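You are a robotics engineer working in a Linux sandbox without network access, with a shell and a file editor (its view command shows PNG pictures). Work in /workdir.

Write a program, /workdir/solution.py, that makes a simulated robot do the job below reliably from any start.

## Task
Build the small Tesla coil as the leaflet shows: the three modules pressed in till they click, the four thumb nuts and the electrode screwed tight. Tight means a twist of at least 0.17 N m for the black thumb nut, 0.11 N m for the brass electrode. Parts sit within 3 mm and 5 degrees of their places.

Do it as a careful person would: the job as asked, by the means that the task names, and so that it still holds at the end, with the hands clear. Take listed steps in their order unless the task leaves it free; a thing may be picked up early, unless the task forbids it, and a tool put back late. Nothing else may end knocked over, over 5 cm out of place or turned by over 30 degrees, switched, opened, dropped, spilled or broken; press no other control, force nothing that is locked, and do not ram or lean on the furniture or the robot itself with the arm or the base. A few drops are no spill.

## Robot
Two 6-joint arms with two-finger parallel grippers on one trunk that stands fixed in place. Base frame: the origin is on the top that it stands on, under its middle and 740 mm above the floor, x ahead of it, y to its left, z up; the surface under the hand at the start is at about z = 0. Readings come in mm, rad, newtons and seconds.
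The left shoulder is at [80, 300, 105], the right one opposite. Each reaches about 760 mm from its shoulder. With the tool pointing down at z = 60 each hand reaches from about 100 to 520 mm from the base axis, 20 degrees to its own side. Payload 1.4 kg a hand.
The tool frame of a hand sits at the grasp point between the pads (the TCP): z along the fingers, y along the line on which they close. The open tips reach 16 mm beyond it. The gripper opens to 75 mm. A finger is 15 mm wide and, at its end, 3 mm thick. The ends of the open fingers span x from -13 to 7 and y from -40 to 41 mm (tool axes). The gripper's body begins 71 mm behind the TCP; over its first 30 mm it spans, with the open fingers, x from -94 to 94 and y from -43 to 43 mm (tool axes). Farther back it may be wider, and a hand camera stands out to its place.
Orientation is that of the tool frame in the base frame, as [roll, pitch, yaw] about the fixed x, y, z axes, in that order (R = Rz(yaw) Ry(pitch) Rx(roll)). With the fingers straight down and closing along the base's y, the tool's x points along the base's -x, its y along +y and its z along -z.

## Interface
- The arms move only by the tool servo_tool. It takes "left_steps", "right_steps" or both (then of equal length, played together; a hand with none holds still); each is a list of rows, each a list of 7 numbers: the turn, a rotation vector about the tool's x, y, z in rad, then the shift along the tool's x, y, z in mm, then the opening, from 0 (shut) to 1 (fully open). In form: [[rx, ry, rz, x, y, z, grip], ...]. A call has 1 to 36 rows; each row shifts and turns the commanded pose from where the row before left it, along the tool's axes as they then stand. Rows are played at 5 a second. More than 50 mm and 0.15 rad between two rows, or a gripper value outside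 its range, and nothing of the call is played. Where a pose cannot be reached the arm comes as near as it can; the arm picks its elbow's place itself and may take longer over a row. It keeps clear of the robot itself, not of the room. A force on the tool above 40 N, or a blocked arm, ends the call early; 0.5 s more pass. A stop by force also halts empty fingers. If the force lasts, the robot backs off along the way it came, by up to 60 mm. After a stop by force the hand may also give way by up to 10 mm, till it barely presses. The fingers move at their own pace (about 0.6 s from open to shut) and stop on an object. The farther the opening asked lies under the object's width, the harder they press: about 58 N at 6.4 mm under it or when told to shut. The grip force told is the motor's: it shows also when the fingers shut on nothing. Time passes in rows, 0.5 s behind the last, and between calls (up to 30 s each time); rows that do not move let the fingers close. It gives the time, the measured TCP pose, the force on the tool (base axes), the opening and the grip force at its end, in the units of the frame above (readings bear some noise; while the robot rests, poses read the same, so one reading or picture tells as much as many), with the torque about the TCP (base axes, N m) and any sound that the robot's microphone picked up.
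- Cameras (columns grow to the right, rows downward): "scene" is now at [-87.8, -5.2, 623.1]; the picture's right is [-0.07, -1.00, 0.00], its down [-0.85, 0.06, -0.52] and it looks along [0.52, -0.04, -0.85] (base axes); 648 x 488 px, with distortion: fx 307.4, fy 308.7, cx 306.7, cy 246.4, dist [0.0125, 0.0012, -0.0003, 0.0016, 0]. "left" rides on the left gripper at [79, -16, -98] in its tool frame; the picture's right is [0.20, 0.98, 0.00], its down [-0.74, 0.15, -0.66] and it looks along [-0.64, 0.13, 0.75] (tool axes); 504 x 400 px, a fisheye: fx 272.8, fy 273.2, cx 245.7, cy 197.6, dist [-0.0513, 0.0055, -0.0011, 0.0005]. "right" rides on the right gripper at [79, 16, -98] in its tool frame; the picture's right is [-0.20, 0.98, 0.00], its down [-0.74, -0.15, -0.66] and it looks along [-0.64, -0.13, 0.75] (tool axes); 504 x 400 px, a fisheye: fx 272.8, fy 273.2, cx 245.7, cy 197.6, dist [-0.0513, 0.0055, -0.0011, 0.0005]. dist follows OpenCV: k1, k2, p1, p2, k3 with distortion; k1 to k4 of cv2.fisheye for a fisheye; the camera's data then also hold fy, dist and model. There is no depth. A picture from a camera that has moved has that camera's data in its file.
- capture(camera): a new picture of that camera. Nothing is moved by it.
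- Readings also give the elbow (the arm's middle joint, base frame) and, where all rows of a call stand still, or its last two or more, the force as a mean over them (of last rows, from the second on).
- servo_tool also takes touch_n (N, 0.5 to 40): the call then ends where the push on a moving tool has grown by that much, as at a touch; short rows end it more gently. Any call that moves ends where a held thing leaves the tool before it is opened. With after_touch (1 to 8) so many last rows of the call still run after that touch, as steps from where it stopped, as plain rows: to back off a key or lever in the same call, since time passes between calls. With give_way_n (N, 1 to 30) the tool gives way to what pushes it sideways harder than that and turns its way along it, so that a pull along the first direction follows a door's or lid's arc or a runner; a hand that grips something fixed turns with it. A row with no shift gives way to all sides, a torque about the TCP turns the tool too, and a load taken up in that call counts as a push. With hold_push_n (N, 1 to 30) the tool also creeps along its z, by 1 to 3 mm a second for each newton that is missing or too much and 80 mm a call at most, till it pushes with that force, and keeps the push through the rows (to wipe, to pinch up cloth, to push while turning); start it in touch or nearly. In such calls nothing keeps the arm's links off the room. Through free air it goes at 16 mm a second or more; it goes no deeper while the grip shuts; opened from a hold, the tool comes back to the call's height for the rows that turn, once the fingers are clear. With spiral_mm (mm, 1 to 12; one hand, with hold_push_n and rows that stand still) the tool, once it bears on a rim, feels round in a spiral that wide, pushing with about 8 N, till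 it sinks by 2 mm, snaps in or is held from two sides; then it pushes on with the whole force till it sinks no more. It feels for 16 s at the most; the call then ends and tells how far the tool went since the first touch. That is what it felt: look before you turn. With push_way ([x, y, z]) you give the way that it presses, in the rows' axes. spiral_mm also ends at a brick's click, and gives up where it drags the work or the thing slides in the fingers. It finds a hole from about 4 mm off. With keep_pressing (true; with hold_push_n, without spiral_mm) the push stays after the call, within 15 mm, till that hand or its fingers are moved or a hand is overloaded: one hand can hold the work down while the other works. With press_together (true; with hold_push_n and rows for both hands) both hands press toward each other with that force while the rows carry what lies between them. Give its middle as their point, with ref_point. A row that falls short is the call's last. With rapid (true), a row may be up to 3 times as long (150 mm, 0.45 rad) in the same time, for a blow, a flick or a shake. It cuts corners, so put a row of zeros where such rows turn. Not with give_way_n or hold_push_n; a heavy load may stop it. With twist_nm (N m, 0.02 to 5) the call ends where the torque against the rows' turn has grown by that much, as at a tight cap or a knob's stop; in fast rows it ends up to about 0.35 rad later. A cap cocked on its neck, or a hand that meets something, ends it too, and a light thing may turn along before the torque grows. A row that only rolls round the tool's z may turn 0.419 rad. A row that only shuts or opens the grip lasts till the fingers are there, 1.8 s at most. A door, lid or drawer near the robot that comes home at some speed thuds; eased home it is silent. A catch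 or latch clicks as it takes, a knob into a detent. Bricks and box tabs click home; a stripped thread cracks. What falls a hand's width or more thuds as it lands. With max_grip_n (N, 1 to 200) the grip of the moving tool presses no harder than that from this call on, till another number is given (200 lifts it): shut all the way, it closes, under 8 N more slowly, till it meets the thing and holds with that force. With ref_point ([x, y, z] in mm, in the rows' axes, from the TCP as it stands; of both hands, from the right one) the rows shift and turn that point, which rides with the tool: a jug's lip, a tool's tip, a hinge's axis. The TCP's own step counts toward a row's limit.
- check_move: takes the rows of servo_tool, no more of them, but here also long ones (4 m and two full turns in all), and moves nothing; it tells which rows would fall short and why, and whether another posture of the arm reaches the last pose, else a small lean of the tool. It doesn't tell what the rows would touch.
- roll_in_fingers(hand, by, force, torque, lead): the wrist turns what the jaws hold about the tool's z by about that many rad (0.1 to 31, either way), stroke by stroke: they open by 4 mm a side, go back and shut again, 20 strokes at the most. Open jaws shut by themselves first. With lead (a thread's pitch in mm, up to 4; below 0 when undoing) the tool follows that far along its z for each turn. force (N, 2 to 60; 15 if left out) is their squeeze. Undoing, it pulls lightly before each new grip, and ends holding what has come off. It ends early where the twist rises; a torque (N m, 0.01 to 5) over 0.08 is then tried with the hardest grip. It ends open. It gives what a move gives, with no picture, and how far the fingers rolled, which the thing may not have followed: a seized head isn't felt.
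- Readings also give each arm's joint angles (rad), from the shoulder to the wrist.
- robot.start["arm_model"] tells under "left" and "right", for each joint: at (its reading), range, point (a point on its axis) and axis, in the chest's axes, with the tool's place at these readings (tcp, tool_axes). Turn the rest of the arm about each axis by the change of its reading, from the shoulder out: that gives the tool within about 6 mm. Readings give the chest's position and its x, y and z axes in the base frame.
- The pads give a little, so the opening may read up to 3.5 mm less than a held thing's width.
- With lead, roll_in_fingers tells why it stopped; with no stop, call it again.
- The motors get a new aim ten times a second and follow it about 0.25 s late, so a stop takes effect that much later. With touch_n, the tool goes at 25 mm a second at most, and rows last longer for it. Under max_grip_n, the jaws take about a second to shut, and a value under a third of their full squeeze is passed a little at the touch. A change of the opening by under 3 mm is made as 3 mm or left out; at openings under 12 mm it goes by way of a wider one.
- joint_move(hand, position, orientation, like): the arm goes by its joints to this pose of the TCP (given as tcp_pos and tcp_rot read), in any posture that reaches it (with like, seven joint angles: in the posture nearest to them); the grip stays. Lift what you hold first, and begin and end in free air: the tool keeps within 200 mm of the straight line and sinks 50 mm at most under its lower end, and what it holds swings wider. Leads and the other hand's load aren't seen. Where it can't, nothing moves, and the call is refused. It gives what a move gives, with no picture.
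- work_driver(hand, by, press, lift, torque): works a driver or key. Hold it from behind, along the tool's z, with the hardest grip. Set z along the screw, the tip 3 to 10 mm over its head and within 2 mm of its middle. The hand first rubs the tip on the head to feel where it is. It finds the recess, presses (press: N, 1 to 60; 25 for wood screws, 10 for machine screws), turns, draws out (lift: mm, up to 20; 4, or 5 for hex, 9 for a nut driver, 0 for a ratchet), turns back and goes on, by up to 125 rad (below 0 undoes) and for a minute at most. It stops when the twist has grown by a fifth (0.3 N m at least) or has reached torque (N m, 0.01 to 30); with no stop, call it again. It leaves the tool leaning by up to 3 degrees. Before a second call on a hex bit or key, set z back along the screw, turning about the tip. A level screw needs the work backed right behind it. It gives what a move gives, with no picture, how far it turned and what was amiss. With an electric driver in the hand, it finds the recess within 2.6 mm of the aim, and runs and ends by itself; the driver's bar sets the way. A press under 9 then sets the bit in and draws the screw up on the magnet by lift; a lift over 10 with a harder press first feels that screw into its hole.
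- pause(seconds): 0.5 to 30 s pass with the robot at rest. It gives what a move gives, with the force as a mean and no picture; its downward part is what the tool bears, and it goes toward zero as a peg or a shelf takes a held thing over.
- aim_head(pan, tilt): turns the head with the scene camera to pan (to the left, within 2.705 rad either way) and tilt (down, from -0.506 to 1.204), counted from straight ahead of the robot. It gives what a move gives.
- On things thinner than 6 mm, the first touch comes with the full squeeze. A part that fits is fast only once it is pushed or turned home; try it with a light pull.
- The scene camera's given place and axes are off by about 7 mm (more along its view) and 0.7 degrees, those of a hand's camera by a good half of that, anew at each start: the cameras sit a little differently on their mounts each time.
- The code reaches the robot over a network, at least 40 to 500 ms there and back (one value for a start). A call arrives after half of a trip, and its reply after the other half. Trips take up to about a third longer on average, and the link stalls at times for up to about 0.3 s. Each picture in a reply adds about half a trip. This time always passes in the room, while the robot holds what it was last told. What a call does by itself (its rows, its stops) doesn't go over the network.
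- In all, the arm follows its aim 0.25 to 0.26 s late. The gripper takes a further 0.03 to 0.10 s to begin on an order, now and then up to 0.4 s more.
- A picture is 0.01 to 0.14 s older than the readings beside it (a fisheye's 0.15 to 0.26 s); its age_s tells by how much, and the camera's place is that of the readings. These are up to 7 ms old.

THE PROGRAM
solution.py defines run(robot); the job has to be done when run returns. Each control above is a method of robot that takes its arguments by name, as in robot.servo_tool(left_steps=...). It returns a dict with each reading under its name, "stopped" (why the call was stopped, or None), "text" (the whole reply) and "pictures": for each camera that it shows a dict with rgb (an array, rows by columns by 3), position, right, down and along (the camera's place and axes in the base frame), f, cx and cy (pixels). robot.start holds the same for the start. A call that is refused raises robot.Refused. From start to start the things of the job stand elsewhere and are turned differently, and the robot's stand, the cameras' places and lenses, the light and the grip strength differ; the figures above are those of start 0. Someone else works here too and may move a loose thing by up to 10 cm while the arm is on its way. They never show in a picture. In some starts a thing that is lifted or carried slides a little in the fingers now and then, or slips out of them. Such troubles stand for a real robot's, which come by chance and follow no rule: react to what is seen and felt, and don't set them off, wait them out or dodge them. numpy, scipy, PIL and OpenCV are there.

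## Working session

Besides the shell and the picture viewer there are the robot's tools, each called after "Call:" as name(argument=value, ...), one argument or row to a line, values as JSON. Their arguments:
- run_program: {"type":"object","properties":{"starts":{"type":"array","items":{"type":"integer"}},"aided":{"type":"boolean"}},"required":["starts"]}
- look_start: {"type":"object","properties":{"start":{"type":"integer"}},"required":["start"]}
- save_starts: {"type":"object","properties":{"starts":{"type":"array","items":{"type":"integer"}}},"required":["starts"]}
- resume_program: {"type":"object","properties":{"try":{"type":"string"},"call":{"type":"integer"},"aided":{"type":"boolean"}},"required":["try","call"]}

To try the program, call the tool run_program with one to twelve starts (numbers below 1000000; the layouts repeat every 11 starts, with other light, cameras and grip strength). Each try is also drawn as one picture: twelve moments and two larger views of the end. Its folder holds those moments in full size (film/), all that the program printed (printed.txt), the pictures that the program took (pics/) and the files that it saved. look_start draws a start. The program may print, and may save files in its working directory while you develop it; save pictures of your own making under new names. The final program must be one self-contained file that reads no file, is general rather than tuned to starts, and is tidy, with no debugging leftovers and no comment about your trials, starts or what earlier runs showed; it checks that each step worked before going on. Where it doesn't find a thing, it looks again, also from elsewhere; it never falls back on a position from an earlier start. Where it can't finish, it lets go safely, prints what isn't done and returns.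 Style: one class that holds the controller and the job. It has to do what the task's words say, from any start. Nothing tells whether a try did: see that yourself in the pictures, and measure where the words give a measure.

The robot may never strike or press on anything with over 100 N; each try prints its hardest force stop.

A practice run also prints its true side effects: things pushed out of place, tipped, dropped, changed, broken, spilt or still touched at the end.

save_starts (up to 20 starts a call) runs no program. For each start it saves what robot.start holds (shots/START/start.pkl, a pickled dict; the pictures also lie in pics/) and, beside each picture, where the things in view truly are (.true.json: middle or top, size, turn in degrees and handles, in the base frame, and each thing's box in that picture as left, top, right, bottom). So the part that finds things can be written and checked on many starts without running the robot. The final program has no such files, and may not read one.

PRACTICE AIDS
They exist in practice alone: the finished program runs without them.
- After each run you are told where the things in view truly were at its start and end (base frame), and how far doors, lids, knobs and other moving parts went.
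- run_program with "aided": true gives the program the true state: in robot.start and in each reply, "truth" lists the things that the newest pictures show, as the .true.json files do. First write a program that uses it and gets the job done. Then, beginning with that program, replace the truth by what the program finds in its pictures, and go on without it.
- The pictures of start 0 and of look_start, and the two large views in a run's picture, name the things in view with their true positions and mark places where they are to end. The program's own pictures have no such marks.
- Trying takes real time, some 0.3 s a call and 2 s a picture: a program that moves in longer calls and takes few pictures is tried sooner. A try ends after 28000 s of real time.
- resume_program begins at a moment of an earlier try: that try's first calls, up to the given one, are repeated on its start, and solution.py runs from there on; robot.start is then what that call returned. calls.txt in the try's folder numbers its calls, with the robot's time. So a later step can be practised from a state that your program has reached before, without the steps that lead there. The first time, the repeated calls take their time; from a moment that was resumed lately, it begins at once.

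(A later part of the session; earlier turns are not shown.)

```bash
cd /workdir; sed -n 318,575p dev/src/a_vis.py; sed -n 1,40p dev/src/b_parts.py
```

```text
    inside = ((pixels >= margin) & (pixels < (width - 1 - margin, height - 1 - margin))).all(-1)
    if view.fisheye:
        inside &= np.linalg.norm((pixels - view.centre) / view.focal, axis=-1) < 0.97
    return inside


def read_at(image, pixels):
    grid = pixels.reshape(-1, pixels.shape[-2], 2).astype(np.float32)
    image = np.atleast_3d(image)
    values = [cv2.remap(image[..., k:k + 4], grid, None, cv2.INTER_LINEAR) for k in range(0, image.shape[2], 4)]
    return np.dstack(values).reshape(*pixels.shape[:-1], -1)


def contrast(step, level):
    """A colour step against the local level, with a change of hue counting more than one of brightness."""
    relative = 150 * step / (level + 25)
    return 1.6 * (relative - 0.6 * relative.mean(-1, keepdims=True))


def slopes(view, blur):
    """Colour gradients along the picture's columns and rows, scaled so that a step reads about its height."""
    if blur not in view.slopes:
        smooth, level = (cv2.GaussianBlur(view.rgb, (0, 0), sigma) for sigma in (blur, blur + 2.5))
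        gain = 2.5 * np.hypot(blur, 1.1) / 8
        view.slopes[blur] = [contrast(cv2.Sobel(smooth, -1, dx, 1 - dx, scale=gain), level) for dx in (1, 0)]
    return view.slopes[blur]


def visible_edges(view, camera, scene, index, sparse=1.0):
    """The edge points of scene[index] that the camera should see, with the colour step across each."""
    body, pose = scene[index]
    eye = camera[:3, 3]
    pixel = np.linalg.norm(carry(pose, body.middle) - eye) / view.focal[0]
    points, tangents = outline(body, carry(inverse(pose), eye), sparse * np.clip(body.reach / 14, 1.5 * pixel, 4 * pixel))
    keep = in_picture(view, project(view, carry(inverse(camera) @ pose, points)))
    points, tangents = points[keep], tangents[keep]
    sight = carry(pose, points) - eye
    distance = np.linalg.norm(sight, axis=1)
    rays = unit(sight)
    across = np.cross(tangents @ pose[:3, :3].T, rays)
    keep = (cast(scene, eye, rays)[0] > distance - 0.4) & (np.linalg.norm(across, axis=1) > 0.25)
    points, distance, rays, across = points[keep], distance[keep], rays[keep], unit(across[keep])
    sides = [cast(scene, eye, unit(rays + across * reach / view.focal[0])) for reach in (0.9, -0.9, 3.0, -3.0)]
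    step = contrast(sides[0][1] - sides[1][1], (sides[0][1] + sides[1][1]) / 2)
    keep = np.linalg.norm(step, axis=1) > 22
    for far, colour, owner in sides:
        keep &= ((owner == index) | (far > distance - 6)) & np.isfinite(colour[:, 0])
    narrow = np.maximum(*[np.linalg.norm(sides[k][1] - sides[k + 2][1], axis=1) for k in (0, 1)]) > 22
    shading = np.linalg.norm(unit(sides[0][1]) - unit(sides[1][1]), axis=1) < 1e-6
    return SimpleNamespace(points=points[keep], across=across[keep] @ pose[:3, :3], step=step[keep],
                           trust=np.where(shading, 0.3, np.where(narrow, 0.4, 1.0))[keep])


def edge_pixels(view, edges, poses):
    """Pixels and picture normals of the edge points for one or many poses of the body in the camera's frame."""
    points = carry_many(poses, edges.points)
    pixels = project(view, points)
    across = edges.across @ np.swapaxes(poses[..., :3, :3], -1, -2)
    along = project(view, points + 0.01 * np.cross(across, unit(points))) - pixels
    return pixels, unit(along[..., ::-1] * (-1, 1))


def edge_match(view, edges, pixels, normals, blur):
    """From 0 to 1 for each edge point: how well the picture shows the expected colour step there."""
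    by_x, by_y = (read_at(image, pixels) for image in slopes(view, blur))
    seen = ((by_x * normals[..., :1] + by_y * normals[..., 1:]) * unit(edges.step)).sum(-1)
    whole = np.sqrt((by_x * by_x + by_y * by_y).sum(-1))
    size = np.linalg.norm(edges.step, axis=1)
    match = np.maximum(seen / (whole + 2), 0) ** 3 * np.tanh(whole / (0.3 * size + 8))
    return match * in_picture(view, pixels, 1)


def find_edges(view, edges, pose, reach):
    """Seeks each edge along its normal; gives the pixels found, the normals and a weight for each."""
    pixels, normals = edge_pixels(view, edges, pose)
    offsets = np.arange(-reach - 1, reach + 1.01, 0.5)
    probes = pixels[:, None] + offsets[:, None] * normals[:, None]
    by_x, by_y = (read_at(image, probes) for image in slopes(view, 0.6))
    normal, colour = normals[:, None], unit(edges.step)[:, None]
    seen = np.maximum(((by_x * normal[..., :1] + by_y * normal[..., 1:]) * colour).sum(-1), 0)
    whole = np.sqrt((by_x * by_x + by_y * by_y).sum(-1))
    left, middle, right = seen[:, :-2], seen[:, 1:-1], seen[:, 2:]
    size = np.linalg.norm(edges.step, axis=1)[:, None]
    quality = (middle / (whole[:, 1:-1] + 2)) ** 2 * np.tanh(middle / (0.3 * size + 8))
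    quality *= (middle >= left) & (middle > right)
    best = (quality * np.exp(-0.5 * (offsets[1:-1] / (0.7 * reach)) ** 2)).argmax(1)
    row = np.arange(len(best))
    left, middle, right = left[row, best], middle[row, best], right[row, best]
    offset = offsets[1:-1][best] + 0.25 * (right - left) / np.maximum(2 * middle - left - right, 1e-3)
    weight = quality[row, best] ** 2 * edges.trust
    return pixels + (offset * (weight > 0))[:, None] * normals, normals, weight


def visible_faces(view, camera, scene, index):
    """Points on scene[index] that the camera should see and can tell from the table, with their tints."""
    (body, pose), eye = scene[index], camera[:3, 3]
    rays = unit(carry(pose, np.random.default_rng(0).uniform(body.low, body.high, (160, 3))) - eye)
    far, colours, owner = cast(scene, eye, rays)
    keep = (owner == index) & (greenness(colours) < 0.5) & in_picture(view, project(view, rays @ camera[:3, :3]))
    return SimpleNamespace(points=carry(inverse(pose), eye + rays[keep] * far[keep, None]), tints=tint(colours[keep]))


def likeness(seen, tints, tolerance=0.35):
    """From 0 to 1: how far pixels, given as a tint and a weight, have these tints."""
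    return seen[..., 3] * np.exp(-((seen[..., :3] - tints) ** 2).sum(-1) / (2 * tolerance ** 2))


def nudged_many(pose, steps, about=None):
    """The pose nudged by each of many steps."""
    about = pose[:3, 3] if about is None else about
    poses, turns = np.tile(pose, (len(steps), 1, 1)), Rotation.from_rotvec(steps[:, 3:]).as_matrix()
    poses[:, :3, :3], poses[:, :3, 3] = turns @ pose[:3, :3], about + steps[:, :3] + turns @ (pose[:3, 3] - about)
    return poses


def fit_body(view, camera, scene, index, spread):
    """Fits scene[index] to the picture, given the covariance of its pose as seen from the camera.

    Gives the step to the best pose, how well its edges match there and how well its colours fill it (0 to 1), and
    the picture's evidence on the step as an information matrix and vector; or None if too little of it is in sight.
    """
    body, origin = scene[index]
    to_camera, scene = inverse(camera), list(scene)
    values, axes = np.linalg.eigh(spread)
    root = axes * np.sqrt(np.maximum(values, 0))
    random, best = np.random.default_rng(0), np.zeros(6)

    def edges_at(draw, sparse=1.0):
        scene[index] = (body, nudge(origin, root @ draw))
        return visible_edges(view, camera, scene, index, sparse)

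    def rate(draws, blur):
        poses, faces = to_camera @ nudged_many(origin, draws @ root.T), visible_faces(view, camera, scene, index)
        match = edge_match(view, edges, *edge_pixels(view, edges, poses), blur) @ edges.trust / edges.trust.sum()
        if len(faces.points) < 8:
            return match, match
        return match, likeness(read_at(view.hues, project(view, carry_many(poses, faces.points))), faces.tints).mean(1)

    def pick(draws, blur):
        return draws[(sum(rate(draws, blur)) - 0.002 * (draws ** 2).sum(1)).argmax()]

    edges = edges_at(best, 1.6)
    if len(edges.points) < 8:
        return None
    probes = edge_pixels(view, edges, to_camera @ nudged_many(origin, np.vstack([best, 0.1 * root.T])))
    swing = 10 * np.sqrt((((probes[0][1:] - probes[0][0]) * probes[1][0]).sum(-1) ** 2).sum(0).mean())
    size = body.reach * view.focal[0] / np.linalg.norm(carry(origin, body.middle) - camera[:3, 3])
    scale, count = 1.4, 900 if swing > 4 else 300
    while swing * scale > 0.9:
        blur = float(np.clip(round(min(swing * scale / 3, size / 6)), 1, 4))
        best = pick(np.vstack([best, best + scale * random.normal(size=(count, 6))]), blur)
        scale, count, edges = scale / 2.5, 250, edges_at(best, 1.6)
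        if len(edges.points) < 8:
            return None
    for reach, hop in ((2.5, False), (2.0, True), (1.5, False)) if body.pitch else ((2.5, False), (1.5, False)):
        if hop:  # a pattern that repeats also fits some pitches aside
            shifts = np.outer(np.arange(-2, 3), np.r_[body.pitch * scene[index][1][:3, 0], 0, 0, 0])
            best = pick(best + shifts @ np.linalg.pinv(root).T, 0.6)
        edges = edges_at(best)
        if len(edges.points) < 8:
            return None
        found, normals, weight = find_edges(view, edges, to_camera @ scene[index][1], reach)
        for _ in range(3):
            step = root @ best
            steps = step + np.vstack([np.zeros(6), 1e-4 * np.eye(6)])
            misses = ((edge_pixels(view, edges, to_camera @ nudged_many(origin, steps))[0] - found) * normals).sum(-1)
            # The seventh unknown is the glow by which bright faces seem to spread over dark ones.
            slope = np.c_[((misses[1:] - misses[0]) / 1e-4).T, np.sign(edges.step.sum(1))]
            weighted = slope.T * weight / (1 + (misses[0] / (0.4 * reach)) ** 2) ** 2 / 0.8 ** 2
            matrix, vector = weighted @ slope, weighted @ (slope[:, :6] @ step - misses[0])
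            glow = matrix[:6, 6] / (matrix[6, 6] + 1 / 0.2 ** 2)
            matrix, vector = matrix[:6, :6] - np.outer(glow, matrix[6, :6]), vector[:6] - glow * vector[6]
            best = np.linalg.solve(root.T @ matrix @ root + np.eye(6), root.T @ vector)
    (match,), (fill,) = rate(best[None], 0.6)
    return SimpleNamespace(step=root @ best, match=match, fill=fill, count=edges.trust.sum(), strain=np.linalg.norm(best),
                           matrix=matrix, vector=vector)


def owners_of(view, camera, scene, coarse):
    """For each pixel, to within so many: the colour and the owner of what it should show."""
    height, width = view.rgb.shape[:2]
    pixels = np.stack(np.meshgrid(*[np.arange((coarse - 1) / 2, size, coarse) for size in (width, height)]), -1)
    _, colours, owner = cast(scene, camera[:3, 3], sight_lines(view, pixels) @ camera[:3, :3].T)
    return [image.reshape(*pixels.shape[:2], *image.shape[1:]).repeat(coarse, 0).repeat(coarse, 1)[:height, :width]
            for image in (colours, owner)]


def clutter_of(view, camera, scene, bearers=(), colour=TABLE):
    """For each pixel: its tint; how far it shows something that is neither table nor in the scene, or something of
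    the given colour on one of the scene's bearers; and 1 where such a thing could be seen."""
    expected, owner = owners_of(view, camera, scene, 2)
    inside = in_picture(view, np.stack(np.meshgrid(*map(np.arange, owner.shape[::-1])), -1))
    free, borne = cv2.erode(np.uint8(owner < 0), np.ones((3, 3))) * inside, np.isin(owner, bearers) * inside
    odd = likeness(view.hues, tint(np.array(colour))) - likeness(view.hues, tint(np.nan_to_num(expected))) > 0.15
    odd = cv2.morphologyEx(np.uint8(odd * borne), cv2.MORPH_OPEN, np.ones((3, 3)))
    return np.dstack([view.hues[..., :3], free * view.hues[..., 3] + odd, free + borne]).astype(np.float32)


def cover(shots, body, pose, sigmas):
    """Shifts a body to where it covers clutter of its own colours best; gives how well (0 to 1) and the pose."""
    random, probes = np.random.default_rng(0), []
    for view, camera, _, _ in shots:
        eye = camera[:3, 3]
        margin = 6 * np.linalg.norm(pose[:3, 3] - eye) / view.focal[0] + body.reach / 10
        points = random.uniform(body.low - margin, body.high + margin, (320, 3))
        rays = unit(carry(pose, points) - eye)
        _, colours, owner = cast([(body, pose)], eye, rays)
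        blurred = unit(rays + 1.6 / view.focal[0] * np.vstack([camera[:3, :2].T, -camera[:3, :2].T])[:, None])
        around = (cast([(body, pose)], eye, blurred.reshape(-1, 3))[2].reshape(4, -1) < 0).all(0) & (owner < 0)
        inside = (owner == 0) & (greenness(colours) < 0.5)
        probes.append((points, inside, around, tint(colours[inside])))
    for scale, count in ((1, 90), (0.3, 40)):
        poses, score = nudged_many(pose, random.normal(size=(count, 6)) * sigmas * scale, carry(pose, body.middle)), 0
        for (view, camera, _, clutter), (points, inside, around, tints) in zip(shots, probes):
            seen = read_at(clutter, project(view, carry_many(inverse(camera) @ poses, points)))
            covered = likeness(seen[:, inside], tints).sum(1) / np.maximum(seen[:, inside, 4].sum(1), 0.7 * inside.sum() + 1)
            score += covered * (1 - seen[:, around, 3].mean(1)) ** 1.5 / len(shots)
        pose = poses[score.argmax()]
    return score.max(), pose


def fit_to_all(shots, body, pose, sigmas):
    """Fits a body to several pictures; gives the mean of how well they show it, the weight of that and the pose."""
    spread, fits = np.diag(np.square(sigmas)), []
    for view, camera, scene, _ in shots * 2:
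        fit = fit_body(view, camera, scene + [(body, pose)], len(scene), spread)
        fits.append((fit.match, fit.count) if fit else (0, 0))
        if fit:
            pose = nudge(pose, fit.step)
            spread = np.linalg.inv(np.linalg.inv(spread) + fit.matrix) + np.diag(np.square((1, 1, 1, 0.02, 0.02, 0.02)))
    match, count = np.array(fits[len(shots):]).T
    return match.mean(), (match - 0.15) @ count, pose


def pin_evidence(shot, body, pose, count, length, width):
    """How many of the pins under a module show as dots in a picture, less how many should and do not."""
    view, camera, scene, _ = shot
    row = np.linspace(-1, 1, 2 * count + 1) * length / 2 * count / (count - 1)
    points = carry(pose, [[(x, side * width / 2, 1.6) for x in row] for side in (-1, 1)])
    sight = (points[:, 1::2] - camera[:3, 3]).reshape(-1, 3)
    pixels = project(view, carry(inverse(camera), points))
    shown = cast(scene + [(body, pose)], camera[:3, 3], unit(sight))[0] > np.linalg.norm(sight, axis=1)
    shown &= (np.linalg.norm(pixels[:, 2::2] - pixels[:, :-2:2], axis=-1) > 4).ravel()
    colours = read_at(view.rgb, pixels)
    sides = (colours[:, :-2:2], colours[:, 2::2])
    dots = np.min([np.linalg.norm(colours[:, 1::2] - side, axis=-1) / (side.mean(-1) + 25) for side in sides], axis=0)
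    return (2 * np.tanh(dots.ravel() / 0.15) - 1)[shown].sum()


def greenness(colours):
    """From 0 to 1: how much colours look like the table's, in light or shade."""
    return np.exp(-((tint(colours) - tint(TABLE))[..., :2] ** 2).sum(-1) ** 2 / 0.17 ** 4)


def tint(colours):
    """Colours as two hue ratios and a lightly weighted brightness."""
    red, green, blue = np.moveaxis(np.log(np.maximum(colours, 0) + 14.0), -1, 0)
    return np.stack([np.tanh(red - green), np.tanh(blue - green), 0.1 * (red + green + blue)], -1)


# ---------------------------------------------------------------- the kit

WHITE, GREY, BLACK, STEEL = (225, 225, 222), (140, 143, 152), (45, 45, 47), (270, 268, 262)
YELLOW, BLUE, RED, BROWN = (205, 170, 32), (45, 95, 195), (205, 55, 50), (135, 77, 52)
SLATE, BRASS, COPPER, WOOD = (70, 82, 112), (150, 120, 48), (240, 130, 60), (165, 130, 82)
MIRROR, CHROME = (95, 125, 105), (205, 205, 205)
RODS = [(74, 59), (-74, 59), (74, -59), (-74, -59)]
ROD_TOP, PLATE_TOP, SOCKET_FLOOR, SOCKET_RIM = 81.0, 14.0, 21.0, 27.5
SOCKETS = {"driver": (0, -34), "tank": (34, 16), "bridge": (-32, 16)}
PITCH = 1.0
HOVER, STAND_OFF = 22.0, 85.0  # how far a hand stays over a thing, or beside it, before it closes in
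PEGS = [(0, -75), (0, -25), (0, 25), (0, 75)]


def socket(name, length, width, colour):
    x, y = SOCKETS[name]
    walls = [box(x + side * (length / 2 - 1.35), y, 17, SOCKET_RIM, 2.7, width, colour) for side in (-1, 1)]
    walls += [box(x, y + side * (width / 2 - 1.35), 17, SOCKET_RIM, length, 2.7, colour) for side in (-1, 1)]
    return *walls, box(x, y, 17, SOCKET_FLOOR, length - 3, width - 3, tuple(0.7 * np.array(colour)))


def rod(z0, z1, radius, colour, x=0, y=0):
    return Tube(x, y, z0, z1, radius, 0, colour)


def spot(z, radius, colour, x=0, y=0):
    """A hole as it looks from above."""
    return rod(z - 0.1, z + 0.05, radius, colour, x, y)


def kind(solids, colour, radius, height, turn=0.0, widths=(), band=(0, 0), count=1, pitch=0.0):
    """A kind of thing: its model; its main colour over that radius at that height; the turn after which it looks
    the same (0: round); its widths along x and y where it is gripped, and the heights between which that is."""
    body = shape(*solids, pitch=pitch)
    return SimpleNamespace(body=body, colour=colour, radius=radius, height=height, turn=turn, widths=widths,
                           tips=band[0], top=band[1], rise=body.high[2] - band[0] + HOVER, count=count)
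```

```bash
cd /workdir; cat dev/src/c_filter.py
```

```text
# An arm's errors: a shift and a turn at each joint, the joints' sag under gravity, and a passing wobble of the tool.
JOINT_ERRORS = np.array([(1.5, 1.5, 1.0, 0.012, 0.015, 0.02)] + [(0.6, 0.6, 0.8, 0.003, 0.003, 0.003)] * 5)
JOINT_ERRORS[np.arange(1, 6), 3 + np.array(JOINT_AXES[1:])] = 0.015, 0.015, 0.03, 0.05, 0.06
SAG = np.array([0.001, 0.002, 0.002, 0.008, 0.008, 0.001])
WOBBLE = np.array([1.0, 1.0, 1.0, 0.004, 0.004, 0.004])
LINK_WEIGHTS = (14.0, 10.0, 7.0, 9.0)
SLIDE = np.array([4.0, 0.3, 4.0, 0.01, 0.12, 0.01])  # how far a thing may slide and tilt between the pads


class CoilBuilder:
    """The controller and the job. A step that does not go as planned raises RuntimeError and is tried afresh."""

    def __init__(self, robot):
        self.robot = robot
        self.readings = dict(robot.start)
        chest = np.array(robot.start["chest position"])
        self.arms = {hand: read_arm(robot.start["arm_model"][hand], chest) for hand in HANDS}
        self.covariance = np.zeros((0, 0))
        self.things, self.surveyed = {}, False
        self.barred, self.inspected = [], []  # postures that the robot refused; spots at which a lost thing was not
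        for hand, side in zip(HANDS, (1, -1)):
            arm = self.arms[hand]
            arm.errors = np.zeros(48)
            arm.slot = self.new_slot(np.r_[JOINT_ERRORS.ravel(), SAG, WOBBLE])
            arm.opening, arm.held, arm.bulk, arm.outlooks = FULL_OPENING, None, wrist_and_camera(side), 0
            arm.fingers = fingers(self.readings[hand + "_width"])
            mount = inverse(self.reading(hand)) @ make_view(robot.start["pictures"][hand]).pose
            self.add(hand + " camera", None, hand, mount, (3.5, 3.5, 3.5, 0.005, 0.005, 0.005))
            self.add(hand + " fingers", None, hand, np.eye(4), np.zeros(6))
        self.add("scene camera", None, None, make_view(robot.start["pictures"]["scene"]).pose, (5, 5, 5, 0.008, 0.008, 0.008))
        for name in NAMES:
            self.add(name, kind_of(name), None, np.eye(4), np.zeros(6))
            self.things[name].lost = True
        for k, seat in enumerate(STORE):
            self.add(f"insulator {k + 1}", seat.kind, seat.parent, seat.local, (0.4, 0.4, 0.1, 0.004, 0.004, 0))

    # ------------------------------------------------------------ what is where

    def new_slot(self, sigmas):
        size = len(self.covariance)
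        self.covariance = np.pad(self.covariance, (0, len(sigmas)))
        self.covariance[size:, size:] = np.diag(np.square(sigmas))
        return slice(size, size + len(sigmas))

    def add(self, name, kind_name, parent, local, sigmas):
        """Enters a thing, or enters it afresh, with its pose in the frame of its parent (None: the room)."""
        slot = self.things[name].slot if name in self.things else self.new_slot(sigmas)
        self.covariance[slot, :], self.covariance[:, slot] = 0, 0
        self.covariance[slot, slot] = np.diag(np.square(sigmas))
        self.things[name] = SimpleNamespace(kind=kind_name, parent=parent, local=local, slot=slot, lost=False, step=None,
                                            done=False, turns=0.0)

    def loosen(self, name, sigmas):
        """Allows for a thing having moved a little."""
        slot = self.things[name].slot
        self.covariance[slot, slot] += np.diag(np.square(sigmas))

    def hand_over(self, name, parent):
        """Lets a thing ride with another parent from now on, and keeps what is known of its pose."""
        thing = self.things[name]
        pose, above = self.pose(name), self.pose(parent)
        change = np.kron(np.eye(2), above[:3, :3].T) @ self.relative_slope(name, parent)
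        transfer = np.eye(len(self.covariance))
        transfer[thing.slot] = change
        self.covariance = transfer @ self.covariance @ transfer.T
        thing.parent, thing.local = parent, inverse(above) @ pose

    def reading(self, hand):
        turn = Rotation.from_euler("xyz", self.readings[hand + "_tcp_rot"]).as_rotvec()
        return frame(self.readings[hand + "_tcp_pos"], turn)

    def arm_error(self, hand, reading):
        """The transform from a tool pose as read to the true one, and its slope by the arm's errors."""
        arm = self.arms[hand]
        links = arm_links(arm, arm_angles(arm, reading))
        places = [link[:3, 3] for link in links]
        masses = ((places[1] + places[2]) / 2, (places[2] + places[3]) / 2, places[3], carry(reading, (-44, 0, -110)))
        error, slope = np.eye(4), np.zeros((6, 48))
        for j, link in enumerate(links[:6] + [reading]):
            turn = link[:3, :3]
            lever = np.block([[turn, cross_matrix(link[:3, 3]) @ turn], [np.zeros((3, 3)), turn]])
            own = slice(6 * j, 6 * j + 6) if j < 6 else slice(42, 48)
            step, slope[:, own] = arm.errors[own].copy(), lever
            if j < 6:
                moment = sum(weight * (mass - places[j]) for weight, mass, last in zip(LINK_WEIGHTS, masses, (1, 2, 3, 5))
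                             if last >= j) / 1000
                torque = turn[:, JOINT_AXES[j]] @ (-moment[1], moment[0], 0)
                step[3 + JOINT_AXES[j]] += arm.errors[36 + j] * torque
                slope[:, 36 + j] = lever[:, 3 + JOINT_AXES[j]] * torque
            error = error @ link @ frame(step[:3], step[3:]) @ inverse(link)
        return error, slope

    def reading_for(self, hand, pose):
        """What the arm reads when its tool truly has this pose."""
        reading = pose
        for _ in range(3):
            reading = inverse(self.arm_error(hand, reading)[0]) @ pose
        return reading

    def pose(self, name):
        if name is None:
            return np.eye(4)
        if name in HANDS:
            arm = self.arms[name]
            key = (*self.readings[name + "_tcp_pos"], *self.readings[name + "_tcp_rot"], *arm.errors)
            if getattr(arm, "key", None) != key:
                arm.key, (error, arm.slope) = key, self.arm_error(name, self.reading(name))
                arm.pose = error @ self.reading(name)
            return arm.pose
        return self.pose(self.things[name].parent) @ self.things[name].local

    def slope(self, name):
        """How a thing moves (as a twist about the room's origin) with each unknown of the filter."""
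        if name is None or name in HANDS:
            slope = np.zeros((6, len(self.covariance)))
            if name:
                self.pose(name)
                slope[:, self.arms[name].slot] = self.arms[name].slope
            return slope
        thing = self.things[name]
        slope, turn = self.slope(thing.parent), self.pose(thing.parent)[:3, :3]
        slope[:, thing.slot] += np.block([[turn, cross_matrix(self.pose(name)[:3, 3]) @ turn], [np.zeros((3, 3)), turn]])
        return slope

    def relative_slope(self, name, other):
        """The same for the step (as nudge takes it) by which a thing moves against another."""
        slope = self.slope(name) - self.slope(other)
        slope[:3] -= cross_matrix(self.pose(name)[:3, 3]) @ slope[3:]
        return slope

    def learn(self, slope, matrix, vector, floor):
        """Takes in evidence on slope @ unknowns, given as an information matrix and vector, plus noise floor."""
        lever = self.covariance @ slope.T
        mixer = np.linalg.inv(np.eye(len(vector)) + matrix @ (slope @ lever + np.diag(np.square(floor))))
        change = lever @ mixer @ vector
        self.covariance -= lever @ mixer @ matrix @ lever.T
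        self.covariance = (self.covariance + self.covariance.T) / 2
        for arm in self.arms.values():
            arm.errors += change[arm.slot]
        for thing in self.things.values():
            thing.local = nudge(thing.local, change[thing.slot])

    def let_wobble(self, hand, travelled):
        """The passing part of an arm's error is the less known the farther the arm has gone."""
        arm, kept = self.arms[hand], np.exp(-travelled / 200)
        slot = slice(arm.slot.stop - 6, arm.slot.stop)
        arm.errors[42:] *= kept
        self.covariance[slot, :] *= kept
        self.covariance[:, slot] *= kept
        self.covariance[slot, slot] += np.diag((1 - kept * kept) * WOBBLE ** 2)

    # ------------------------------------------------------------ seeing

    def bottom(self, name):
        """The thing on the table or in a hand on which this one stands, or itself."""
        parent = self.things[name].parent
        return self.bottom(parent) if parent in NAMES else name

    def parts(self, kind_name=None):
        """The names of the things whose places are known."""
        return [name for name in NAMES if kind_name in (None, kind_of(name))
                and not self.things[name].lost and not self.things[self.bottom(name)].lost]

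    def has_heading(self, name):
        """Whether it shows how a thing is turned about the vertical."""
        return bool(KINDS[kind_of(name)].turn or self.pose(name)[2, 2] < 0.95)

    def pile(self, name):
        """The solids of a thing and of all that stands on it."""
        above = [other for other, thing in self.things.items() if thing.parent == name and not thing.lost]
        return [*self.body(name).solids] + [placed(solid, self.things[other].local) for other in above for solid in self.pile(other)]

    def body(self, name):
        thing = self.things[name]
        return KINDS[thing.kind].body if thing.kind else self.arms[thing.parent].fingers

    def arm_bodies(self, hand, angles=None):
        """An arm's column and links, without the hand, as (shape, pose)."""
        arm = self.arms[hand]
        links = arm_links(arm, arm_angles(arm, self.reading(hand)) if angles is None else angles)
        return [(COLUMN, frame(arm.foot * (1, 1, 0))), (UPPER_ARM, links[1]), (FOREARM, links[2]), (WRIST, links[3])]

    def scene(self, camera):
        """All that stands in a camera's view, as (shape, pose), and the names of its first entries."""
        names = [hand + " fingers" for hand in HANDS] + self.parts()
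        scene = [(self.body(name), self.pose(name)) for name in names] + [(MAST, np.eye(4))]
        for hand in HANDS:
            arm = self.arm_bodies(hand) + [(self.arms[hand].bulk, self.pose(hand))]
            scene += arm[:1] if hand == camera else arm
        return scene, names

    def capture(self, camera):
        view = make_view(self.robot.capture(camera=camera)["pictures"][camera])
        if camera in HANDS:  # the fingers are not to be taken for dark things
            own = [(self.arms[camera].fingers, self.pose(camera))]
            view.hues[..., 3] *= owners_of(view, self.pose(camera + " camera"), own, 4)[1] < 0
        return view

    def fit(self, view, camera, name, jump=(0,) * 6):
        """Fits one thing to a picture, allowing for a jump of these sigmas; None if it is out of sight."""
        scene, names = self.scene(camera)
        eye, slope = self.pose(camera + " camera"), self.relative_slope(name, camera + " camera")
        body, pose = scene[names.index(name)]
        pixel = np.linalg.norm(carry(pose, body.middle) - eye[:3, 3]) / view.focal[0]
        floor, moved = pixel * np.r_[0.2, 0.2, 0.2, np.full(3, 0.15 / body.reach)], slope[:, self.things[name].slot] * jump
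        fit = fit_body(view, eye, scene, names.index(name), slope @ self.covariance @ slope.T + moved @ moved.T + np.diag(floor ** 2))
        if fit is None or fit.count < 14:
            return None
        fit.slope, fit.floor, fit.good = slope, floor, bool(fit.match > 0.25 and fit.strain < 6)
        return fit

    def sight(self, view, camera, name, wary=False):
        """Learns a thing's pose from a picture; if wary, also where it has slid in the fingers or been pushed aside.

        True: seen; False: not there; None: the picture does not tell.
        """
        fit, parent = self.fit(view, camera, name), self.things[name].parent
        if wary and fit and not (fit.good and fit.match > 0.6) and parent not in NAMES:
            jump = SLIDE if parent else (14, 14, 0, 0, 0, 0.2 * self.has_heading(name))
            wide = self.fit(view, camera, name, jump)
            gain = wide and wide.match * min(wide.count / fit.count, 1) - fit.match + 2 * (wide.fill - fit.fill)
            if wide and wide.good and wide.match > 0.35 and gain > (0.2 if fit.strain < 6 else -0.05):
                self.loosen(name, jump)
                fit = wide
        if fit and fit.good:
            self.learn(fit.slope, fit.matrix, fit.vector, fit.floor)
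        return fit and (fit.good or (None if fit.fill > 0.5 else False))

    def shot(self, view, camera, colour=None):
        """A picture with its clutter; given a colour, that includes what has it and lies on the kit's large parts."""
        eye, (scene, names) = self.pose(camera + " camera"), self.scene(camera)
        bearers = [names.index(name) for name in BEARERS if colour and name in names]
        return Shot(view, eye, scene, clutter_of(view, eye, scene, bearers, colour or TABLE))

    def likely_places(self, shot, spec):
        """Where a patch of a kind's size has its colour and stands apart, as (score, x, y), best first."""
        cell = 4.0
        xs, ys = (np.arange(low, high, cell) for low, high in WORK_AREA.T)
        grid = np.stack([*np.meshgrid(xs, ys, indexing="ij"), np.full((len(xs), len(ys)), spec.height)], -1)
        seen = read_at(shot.clutter, project(shot.view, carry(inverse(shot.camera), grid)))
        like = likeness(seen, tint(np.array(spec.colour)), 0.25)
        inner, outer, around = (cv2.GaussianBlur(image, (0, 0), k * spec.radius / cell)
                                for image, k in ((like, 0.55), (like, 1.3), (seen[..., 3], 2.0)))
        score, places = (inner - 0.8 * outer) * (1 - around) ** 2, []
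        while len(places) < 5 and score.max() > (places[0][0] / 4 if places else 0.01):
            i, j = np.unravel_index(score.argmax(), score.shape)
            places.append((score[i, j], xs[i], ys[j]))
            score[np.hypot(grid[..., 0] - xs[i], grid[..., 1] - ys[j]) < 1.2 * spec.radius] = 0
        return places

    def candidates(self, shot, kind_name):
        """Poses in which a picture may show a kind of thing standing on the table, as (score, kind, pose)."""
        spec = KINDS[kind_name]
        body = shape(*self.pile(kind_name)) if kind_name in ("rack", "base") else spec.body
        sigmas = np.array([2 + spec.radius / 4, 2 + spec.radius / 4, 0, 0, 0, 0.13 if spec.turn else 0])
        facing = yaw_of(self.pose("base")) if "base" in self.parts() else -np.pi / 2
        yaws = facing + (np.arange(-spec.turn / 2 + 0.17, spec.turn / 2, 0.35) if spec.turn else np.zeros(1))
        found = []
        for _, x, y in self.likely_places(shot, spec):
            rough = sorted((cover([shot], body, flat(x, y, 0, yaw), sigmas) for yaw in yaws), key=lambda hit: -hit[0])
            for score, pose in rough[:4]:
                if score > 0.2:
                    score, pose = cover([shot], body, pose, sigmas / 2)
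                    spread = np.diag(np.minimum(sigmas, 8) ** 2 / 4)
                    fit = fit_body(shot.view, shot.camera, shot.scene + [(body, pose)], len(shot.scene), spread)
                    if fit and fit.count > 8:
                        found.append((score * (0.3 + fit.match), kind_name, nudge(pose, fit.step)))
        return found

    def search(self, view, camera, names):
        """Looks all over a picture for things that stand on the table and enters those that it finds."""
        shot = self.shot(view, camera)
        found = [hit for kind_name in dict.fromkeys(map(kind_of, names)) for hit in self.candidates(shot, kind_name)]
        for score, kind_name, pose in sorted(found, key=lambda hit: -hit[0]):
            spec, (scene, known) = KINDS[kind_name], self.scene(camera)
            name = next((name for name in names if kind_of(name) == kind_name and name not in known), None)
            if name and score > 0.22 and all(distance_between(spec.body, pose, *other) > (-3 if k < len(known) else 8)
                                             for k, other in enumerate(scene)):
                self.add(name, kind_name, None, pose, (10, 10, 0.1, 0.001, 0.001, 0.1 if spec.turn else 0))
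                self.sight(view, camera, name)

    def traces(self, view, camera, name):
        """Spots at which a picture shows something that may be a fallen thing, likeliest first."""
        spec, found = KINDS[kind_of(name)], []
        shot = self.shot(view, camera, spec.colour)
        eye, bearers = shot.camera[:3, 3], [(self.body(other), self.pose(other)) for other in BEARERS if other in self.parts()]
        for score, x, y in self.likely_places(shot, spec):
            ray = unit(np.array((x, y, spec.height)) - eye)
            floor = max(eye[2] + cast(bearers, eye, ray[None])[0][0] * ray[2], 0)
            spot = eye + ray * (floor + (spec.body.high - spec.body.middle).min() - eye[2]) / ray[2]
            found.append((score / (1 + (np.linalg.norm((spot - self.pose(name)[:3, 3])[:2]) / 250) ** 2), spot))
        return [spot for score, spot in sorted(found, key=lambda trace: -trace[0])]

    def recognise(self, name, shots, spot):
        """Enters a thing if close pictures show it at a spot, whichever way up, level or leaning on something."""
        kind_name, body, hits = kind_of(name), self.body(name), []
        floor, play = max(spot[2] - (body.high - body.middle).min(), 0), 1 + KINDS[kind_name].radius / 10
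        rough, fine = np.array((2 + 2.5 * play, 2 + 2.5 * play, 2, 0, 0, 0.13)), np.array((play, play, 3, 0.08, 0.08, 0.08))
        for rest in rests(kind_name):
            for yaw in headings(kind_name, rest, np.pi / 9):
                model = flat(*spot[:2], 0, yaw) @ rest
                pose = cover(shots, body, cover(shots, body, raised(model, floor), rough)[1], fine)[1]
                match, worth, pose = fit_to_all(shots, body, pose, fine)
                worth += 3 * sum(pin_evidence(shot, body, pose, *PINS[kind_name]) for shot in shots if kind_name in PINS)
                hits.append((worth, match, pose, levelled(name, pose, model)))
        _, match, pose, level = max(hits, key=lambda hit: hit[0])
        on_table = abs(carry(pose, body.middle)[2] - carry(level, body.middle)[2]) < 4 and pose[2, :3] @ level[2, :3] > 0.992
        if match > 0.3 and match * cover(shots, body, pose, np.zeros(6))[0] > 0.17:
            self.add(name, kind_name, None, level if on_table else pose, np.zeros(6))
            self.loosen(name, (0, 0, 0.3, 0.005, 0.005, 0) if on_table else (0, 0, 1.5, 0.04, 0.04, 0))
            self.doubt(name, 3)

    def search_leaflet(self, view):
        """Finds the leaflet by its foot and lower sides, where paper borders on the table's green."""
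        along, up = np.linspace(-195, 195, 14), np.linspace(10, 110, 7)
        inner, outer = (np.vstack([np.c_[along, np.full((14, 2), foot)]] + [np.c_[0 * up + x, 0.36 * up - 96, up] for x in (-side, side)])
                        for foot, side in (((-93, 8), 202), ((-106, 0), 218)))
        green = greenness(cv2.blur(view.rgb, (3, 3))).astype(np.float32)
        best, to_camera = flat(580, 0, 0, -np.pi / 2), inverse(self.pose("scene camera"))
        for scale, count in ((1, 9000), (0.25, 2000), (0.06, 1000)):
            poses = nudged_many(best, np.random.default_rng(0).normal(size=(count, 6)) * scale * (70, 140, 0, 0, 0, 0.25))
            inside, outside = (read_at(green, project(view, carry_many(to_camera @ poses, points)))[..., 0] for points in (inner, outer))
            score = (outside * (1 - inside)).mean(1)
            best = poses[score.argmax()]
        if score.max() > 0.5:
            self.add("leaflet", "leaflet", None, best, (6, 6, 0.1, 0.001, 0.001, 0.03))

    def study(self, view, camera, *names):
        """Learns from the named things in a picture and from some that are near. Tells for each what sight tells."""
        eye = self.pose(camera + " camera")[:3, 3]
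        marks = [name for name in self.parts() if name not in (*names, "leaflet", "bridge") and self.things[name].parent not in HANDS]
        marks.sort(key=lambda name: np.linalg.norm(self.pose(name)[:3, 3] - eye) / np.sqrt(self.body(name).reach))
        if not self.arms[camera].held:
            self.sight(view, camera, camera + " fingers")
        return {name: self.sight(view, camera, name, name in names) for name in (*names, *marks[:6])}

    def look(self, hand, *names):
        return self.study(self.capture(hand), hand, *names)
```

```bash
cd /workdir; cat dev/src/d_motion.py dev/src/f_screw.py
```

```text
    # ------------------------------------------------------------ moving

    def command(self, control, **arguments):
        """Calls the robot and keeps its readings."""
        before = {hand: self.reading(hand) for hand in HANDS}
        reply = getattr(self.robot, control)(**arguments)
        self.readings.update(reply)
        for hand in HANDS:
            self.let_wobble(hand, span(gap(self.reading(hand), before[hand])))
            self.arms[hand].fingers = fingers(round(self.readings[hand + "_width"], 1))
            name = self.arms[hand].held
            if name and self.readings[hand + "_width"] < self.arms[hand].held_width / 2:
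                self.arms[hand].held = None
                self.hand_over(name, None)
                self.things[name].lost = True
                raise RuntimeError(f"the {name} slipped out of the fingers")
        return reply

    def rows(self, hand, readings, pace):
        """Servo rows that lead through the given readings by at most pace mm each."""
        rows, last = [], self.reading(hand)
        for reading in readings:
            origin, step = last, gap(reading, last)
            count = int(max(np.linalg.norm(step[:3]) / pace, np.linalg.norm(step[3:]) * 330 / pace)) + 1
            for k in range(1, count + 1):
                pose = nudge(origin, step * k / count)
                local, last = inverse(last) @ pose, pose
                rows.append([*map(float, turn_of(local)), *map(float, local[:3, 3]), self.arms[hand].opening / FULL_OPENING])
        return rows

    def follow(self, hand, readings, pace=40.0, opening=None, **options):
        """Sets a hand's opening, if one is given, and moves it through the readings; ends early where the robot stops."""
        rows = []
        if opening is not None:
            self.arms[hand].opening = float(np.clip(opening, 0, FULL_OPENING))
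            rows = [[0.0] * 6 + [self.arms[hand].opening / FULL_OPENING]]
        rows += self.rows(hand, readings, pace)
        for first in range(0, len(rows), 36):
            reply = self.command("servo_tool", **{hand + "_steps": rows[first:first + 36]}, **options)
            if reply["stopped"]:
                break
        return reply

    def glide(self, hand, pose, pace=20.0, **options):
        """Moves the tool straight to a true pose."""
        return self.follow(hand, [self.reading_for(hand, pose)], pace, **options)

    def settle(self, hand, pose, tolerance, run_up=(), **options):
        """Glides to a true pose, by way of some heights over it, and corrects what friction leaves of the way."""
        for _ in range(3):
            if span(gap(pose, self.pose(hand)) * (1, 1, 0.4, 0.3, 0.3, 0.3)) < tolerance:
                return
            reply = self.follow(hand, [self.reading_for(hand, raised(pose, height)) for height in (*run_up, 0)], 15.0, **options)
            if reply["stopped"]:
                raise RuntimeError(f"the {hand} hand met something")
            if any("out of reach" in key for key in reply) and span(gap(pose, self.pose(hand))) > 4:
                self.barred.append((hand, self.angles(hand, pose)))
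                raise RuntimeError(f"the {hand} hand cannot reach there")

    def check_grip(self, hand, name, width):
        if abs(self.readings[hand + "_width"] - width + 1.5) > 4:
            raise RuntimeError(f"the fingers missed the {name}")

    def angles(self, hand, pose=None):
        """The joint angles as read now, or for a true tool pose."""
        return arm_angles(self.arms[hand], self.reading(hand) if pose is None else self.reading_for(hand, pose))

    def obstacles(self, hand, leave_out=None, parked=False):
        """All that a hand must keep clear of, as (shape, pose, extra distance); the other hand as it is, or parked."""
        other = HANDS[hand == "left"]
        tool = self.rest_pose(other) if parked else self.pose(other)
        robot = self.arm_bodies(other, self.angles(other, tool)) + [(self.arms[other].bulk, tool)]
        things = [(self.body(name), self.pose(name), 10 * (name == "secondary" and not self.things[name].parent))
                  for name in self.parts() if name not in (leave_out, self.arms[hand].held)]
        return things + [(self.arms[other].fingers, tool, 0), (MAST, np.eye(4), 5)] + [(*body, 20) for body in robot]

    def clearance(self, hand, angles, obstacles, opening, load=None):
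        """The least distances of an arm at these angles from anything and from itself; a load is (shape, pose in the tool)."""
        reading = arm_links(self.arms[hand], angles)[-1]
        tool = self.arm_error(hand, reading)[0] @ reading
        column, upper, *links = self.arm_bodies(hand, angles)
        front = [(fingers(round(opening)), tool), (self.arms[hand].bulk, tool)] + ([(load[0], tool @ load[1])] if load else [])
        least = from_itself = min(distance_between(*body, *own, 60) for body in front for own in (column, upper))
        middles = np.array([carry(pose, body.middle) for body, pose, _ in obstacles])
        reaches = np.array([body.reach + extra for body, _, extra in obstacles])
        for body, pose in front + links + [upper]:
            for k in np.flatnonzero(np.linalg.norm(middles - carry(pose, body.middle), axis=1) - reaches - body.reach < least):
                other, other_pose, extra = obstacles[k]
                least = min(least, distance_between(body, pose, other, other_pose, max(least, 0) + extra) - extra)
        return least, from_itself

    def travel(self, hand, pose):
        """Takes the tool to a true pose through free air: briskly where there is a wide way, else slowly."""
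        for margin, pace in ((24, 35.0 if self.arms[hand].held else 45.0), (11, 18.0)):
            way = self.find_way(hand, self.angles(hand), self.angles(hand, pose), margin)
            if way:
                if self.follow(hand, way, pace)["stopped"] or span(gap(pose, self.pose(hand))) > 25:
                    raise RuntimeError(f"the {hand} hand did not get through")
                return
        raise RuntimeError(f"the {hand} hand has no free way")

    def find_way(self, hand, start, end, margin):
        """The readings along a short way between two postures that keeps a margin, less near its ends; or None."""
        arm, obstacles = self.arms[hand], self.obstacles(hand) + [(TABLE_TOP, np.eye(4), 0)]
        load = (self.body(arm.held), self.things[arm.held].local) if arm.held else None
        opening = self.readings[hand + "_width"] if arm.held else max(self.readings[hand + "_width"], arm.opening)
        ends = [(arm_links(arm, angles)[-1], self.clearance(hand, angles, obstacles, opening, load)[0]) for angles in (start, end)]
        postures = np.array([start, end, *detours(arm, start, end)])

        @cache
        def free(*angles):
            reading = arm_links(arm, angles)[-1]
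            needed = min(margin, *[room - 2 + span(gap(reading, at)) * margin / 160 for at, room in ends])
            return self.clearance(hand, np.array(angles), obstacles, opening, load)[0] >= needed

        def leg(first, second):
            count = int(np.abs((postures[second] - postures[first]) * JOINT_LEVERS).sum() / (margin + 8)) + 2
            return np.linspace(postures[first], postures[second], count)[1:]

        costs, random = np.linalg.norm((postures[:, None] - postures) * JOINT_LEVERS, axis=2) + 25, np.random.default_rng(0)
        for _ in range(600):
            before, way = dijkstra(costs, indices=1, return_predecessors=True)[1], [0]
            if before[0] < 0:
                break
            while way[-1] != 1:
                way.append(before[way[-1]])
            blocked = [k for k in way[1:-1] if not free(*postures[k])]
            costs[blocked], costs[:, blocked] = np.inf, np.inf
            for pair in () if blocked else zip(way, way[1:]):
                if not all(free(*angles) for angles in random.permutation(leg(*pair))):
                    costs[pair] = costs[pair[::-1]] = np.inf
                    costs[list(pair)] += 8
                    break
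            else:
                if not blocked:
                    return thinned([[arm_links(arm, angles)[-1] for angles in leg(*pair)] for pair in zip(way, way[1:])])
        return None

    def rest_pose(self, hand, place=RESTS[0]):
        x, y, z, yaw, lean = place
        side = 1 if hand == "left" else -1
        return flat(x, side * y, z) @ tool_turn(side * yaw, lean)

    def park(self, hand, place=RESTS[0]):
        if span(gap(self.rest_pose(hand, place), self.pose(hand))) > 45:
            self.travel(hand, self.rest_pose(hand, place))

    # ------------------------------------------------------------ screwing

    def plan_steadying(self, hand, name):
        """The tool's pose in the secondary's frame from which a hand holds it under the toroid."""
        obstacles, best = self.obstacles(hand, name) + [(TABLE_TOP, np.eye(4), 0)], (np.inf, None)
        for yaw, height, lean in product(np.arange(0, 6.28, np.pi / 18), (42, 48), np.radians((84, 89))):
            tool = flat(0, 0, height) @ tool_turn(yaw, lean) @ flat(0, 0, -10)
            ends = [self.angles(hand, self.pose(name) @ tool @ flat(0, 0, -back)) for back in np.linspace(0, STAND_OFF, 4)]
            room = min(joint_room(self.arms[hand], angles) for angles in ends)
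            cost = 0.1 / room + 0.3 * abs(ends[0][4])
            if room > 0.04 and cost < best[0]:
                least, own = np.min([self.clearance(hand, angles, obstacles, 60) for angles in ends], axis=0)
                cost += 10 / least + max(20 - own, 0) / 5 if least > 1 else np.inf
                best = min(best, (cost, tool), key=lambda option: option[0])
        if best[1] is None:
            raise RuntimeError(f"the {hand} hand cannot hold the {name}")
        return best[1]

    def steady(self, hand, name):
        """Holds the secondary from the side, for it would turn with the electrode."""
        tool = self.plan_steadying(hand, name)
        self.arms[hand].opening = 60.0
        self.travel(hand, self.pose(name) @ tool @ flat(0, 0, -STAND_OFF))
        for back, tolerance in ((42, 2.5), (0, 1.8), (0, 1.2)):
            self.confirm(hand, name)
            self.settle(hand, self.pose(name) @ tool @ flat(0, 0, -back), tolerance, touch_n=15)
        self.follow(hand, [], opening=0, max_grip_n=30)
        self.check_grip(hand, name, KINDS[name].widths[0])
        self.loosen(name, (0.5, 0.5, 0.3, 0.02, 0.02, 0))

    def back_away(self, hand):
        self.glide(hand, self.pose(hand) @ flat(0, 0, -STAND_OFF), opening=60)

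    def plan_strokes(self, name, seat, hands):
        """The hand, the grip and the longest run of spins through which it can turn a thing on its seat."""
        pose, spins, options = self.seat_pose(seat), np.arange(2 * np.pi, -2 * np.pi, -np.pi / 24), []

        def longest(free):
            runs = [[k for k, _ in run] for good, run in groupby(enumerate(free), lambda entry: entry[1]) if good]
            return max(runs, key=len, default=[])

        for hand, grip in product(hands, grips(seat.kind)):
            ends = [[self.angles(hand, pose @ flat(0, 0, height, spin) @ grip.tool) for height in (0, 10)] for spin in spins[:48]] * 2
            run = longest([min(joint_room(self.arms[hand], angles) for angles in pair) > 0.06 for pair in ends])
            options.append((len(run) / (1 + grip.cost), hand, grip, run, ends))
        best = SimpleNamespace(worth=0)
        for most, hand, grip, run, ends in sorted(options, key=lambda option: -option[0]):
            if most > best.worth:
                obstacles = [(body, at, min(extra, 10)) for body, at, extra in self.obstacles(hand, name, parked=len(hands) > 1)]
                rooms = [self.clearance(hand, ends[k][0], obstacles, grip.width + 12) for k in run]
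                run = [run[k] for k in longest([least > 0 and own > 15 for least, own in rooms])]
                if len(run) / (1 + grip.cost) > best.worth:
                    best = SimpleNamespace(worth=len(run) / (1 + grip.cost), hand=hand, grip=grip, spins=spins[run])
        if best.worth < 2:
            raise RuntimeError(f"no hand can turn the {name}")
        best.back = flat(0, 0, KINDS[seat.kind].tips - self.body(name).high[2] - 18)
        best.entry = max(best.spins, key=lambda spin: min(0.3, joint_room(
            self.arms[best.hand], self.angles(best.hand, self.over_thread(name, seat, best.grip, spin) @ best.back))))
        return best

    def over_thread(self, name, seat, grip, spin):
        """The tool's pose that grips a thing on its thread, spun about that."""
        return self.seat_pose(seat) @ flat(0, 0, max(self.offset(name, seat)[2], 0), spin) @ grip.tool

    def turn_tight(self, name, seat, plan):
        """Turns a thing down its thread, stroke by stroke, till it holds against the seat's twist."""
        hand, grip, (first, last), thing = plan.hand, plan.grip, plan.spins[[0, -1]], self.things[name]

        def spin_now():
            spin = yaw_of(inverse(self.seat_pose(seat)) @ self.pose(hand) @ inverse(grip.tool))
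            return (first + last) / 2 + wrap(spin - (first + last) / 2)

        def sweep(spin, stride, **options):
            spins = np.linspace(spin_now(), spin, int(abs(spin - spin_now()) / stride) + 2)[1:]
            poses = [self.over_thread(name, seat, grip, spin) for spin in spins]
            return self.follow(hand, [self.reading_for(hand, pose) for pose in poses], 140.0, rapid=True, **options)

        snug = False
        for stroke in range(int(2 * np.pi * (seat.thread + 2) / PITCH / (first - last)) + 6):
            sweep(first, 0.4, opening=grip.width + 14)
            if stroke % 3 == 0 or snug:
                self.loosen(name, (0.1, 0.1, 0.4, 0, 0, 0))
                self.look(hand, name)
                self.settle(hand, self.over_thread(name, seat, grip, first), 1.8)
            if snug:
                reply = sweep(max(first - 0.7, last), 0.025, opening=0, max_grip_n=200, twist_nm=seat.twist)
            else:
                reply = sweep(last, 0.3, opening=0, max_grip_n=35, twist_nm=0.15 + 0.15 * seat.twist)
            self.check_grip(hand, name, grip.width)
            thing.local[2, 3] = max(thing.local[2, 3] - (first - spin_now()) * PITCH / (2 * np.pi), seat.local[2, 3])
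            thing.turns += (first - spin_now()) / (2 * np.pi)
            stiff, twist = "torque" in (reply["stopped"] or ""), reply[hand + "_moment"][2]
            down = self.offset(name, seat)[2] < seat.thread / 2 + 0.7 or thing.turns * PITCH > seat.thread / 2
            thing.done = snug and down and (stiff or twist > seat.twist + 0.05)
            if thing.done:
                break
            snug = stiff or twist > 0.14
        sweep(plan.entry, 0.4, opening=grip.width + 14)
        self.glide(hand, self.pose(hand) @ plan.back)
        if not thing.done:
            raise RuntimeError(f"the {name} does not get tight")

    def screw(self, seat):
        """Screws the thing on a seat tight."""
        name = self.on_seat(seat)
        plan = self.plan_strokes(name, seat, HANDS)
        hand, other, loose_parent = plan.hand, HANDS[plan.hand == "left"], seat.parent == "secondary"
        self.park(other)
        self.arms[hand].opening = plan.grip.width + 14
        if loose_parent:
            self.travel(hand, self.over_thread(name, seat, plan.grip, plan.entry) @ plan.back)
            self.steady(other, seat.parent)
            plan = self.plan_strokes(name, seat, [hand])
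        self.travel(hand, self.over_thread(name, seat, plan.grip, plan.entry) @ plan.back)
        self.confirm(hand, name)
        self.settle(hand, self.over_thread(name, seat, plan.grip, plan.entry), 1.8, touch_n=15)
        self.turn_tight(name, seat, plan)
        if loose_parent:
            self.back_away(other)

    # ------------------------------------------------------------ the job

    def free_hands(self):
        """Opens the fingers, unless they carry something, and draws the hands back a little."""
        for hand, arm in self.arms.items():
            pose = self.pose(hand)
            if pose[2, 3] < 300 and pose[2, 2] > -0.25 and not arm.held:
                self.back_away(hand)
            elif pose[2, 3] < 300:
                opening = None if arm.held else max(arm.opening, self.readings[hand + "_width"] + 14 * (arm.opening == 0))
                self.glide(hand, raised(pose, 25), opening=opening)

    def attempt(self, action, *arguments):
        """Runs an action, and frees the hands if it meets a setback. Tells whether it went well."""
        try:
            action(*arguments)
            return True
        except (RuntimeError, self.robot.Refused) as setback:
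            self.report(f"Setback: {setback}.")
        with suppress(RuntimeError, self.robot.Refused):
            self.free_hands()
        return False

    def report(self, text):
        print(text)

    def to_do(self):
        """The seats that are not done, in the leaflet's order."""
        return [seat for seat in SEATS if not (self.on_seat(seat) and self.things[self.on_seat(seat)].done)]

    def empty_hands(self):
        for hand, arm in self.arms.items():
            if arm.held:
                self.put_down(hand)

    def advance(self):
        """Goes on with the job from wherever it stands."""
        self.survey()
        self.empty_hands()
        while seats := self.to_do():
            (self.screw if self.on_seat(seats[0]) else self.fill)(seats[0])

    def withdraw(self):
        self.empty_hands()
        for hand in HANDS:
            self.park(hand)

    def build(self):
        self.raise_hands()
        left = []  # how many seats were not done at each setback
        while not self.attempt(self.advance):
            left.append(len(self.to_do()))
            if len(left) - left.index(min(left)) > 6:
                break
        any(self.attempt(self.withdraw) for _ in range(3))
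        undone = [f"{seat.kind} not {'tight' if self.on_seat(seat) else 'in place'}" for seat in self.to_do()]
        self.report("Not done: " + ", ".join(undone) + "." if undone else "The coil is built.")


def run(robot):
    CoilBuilder(robot).build()
```

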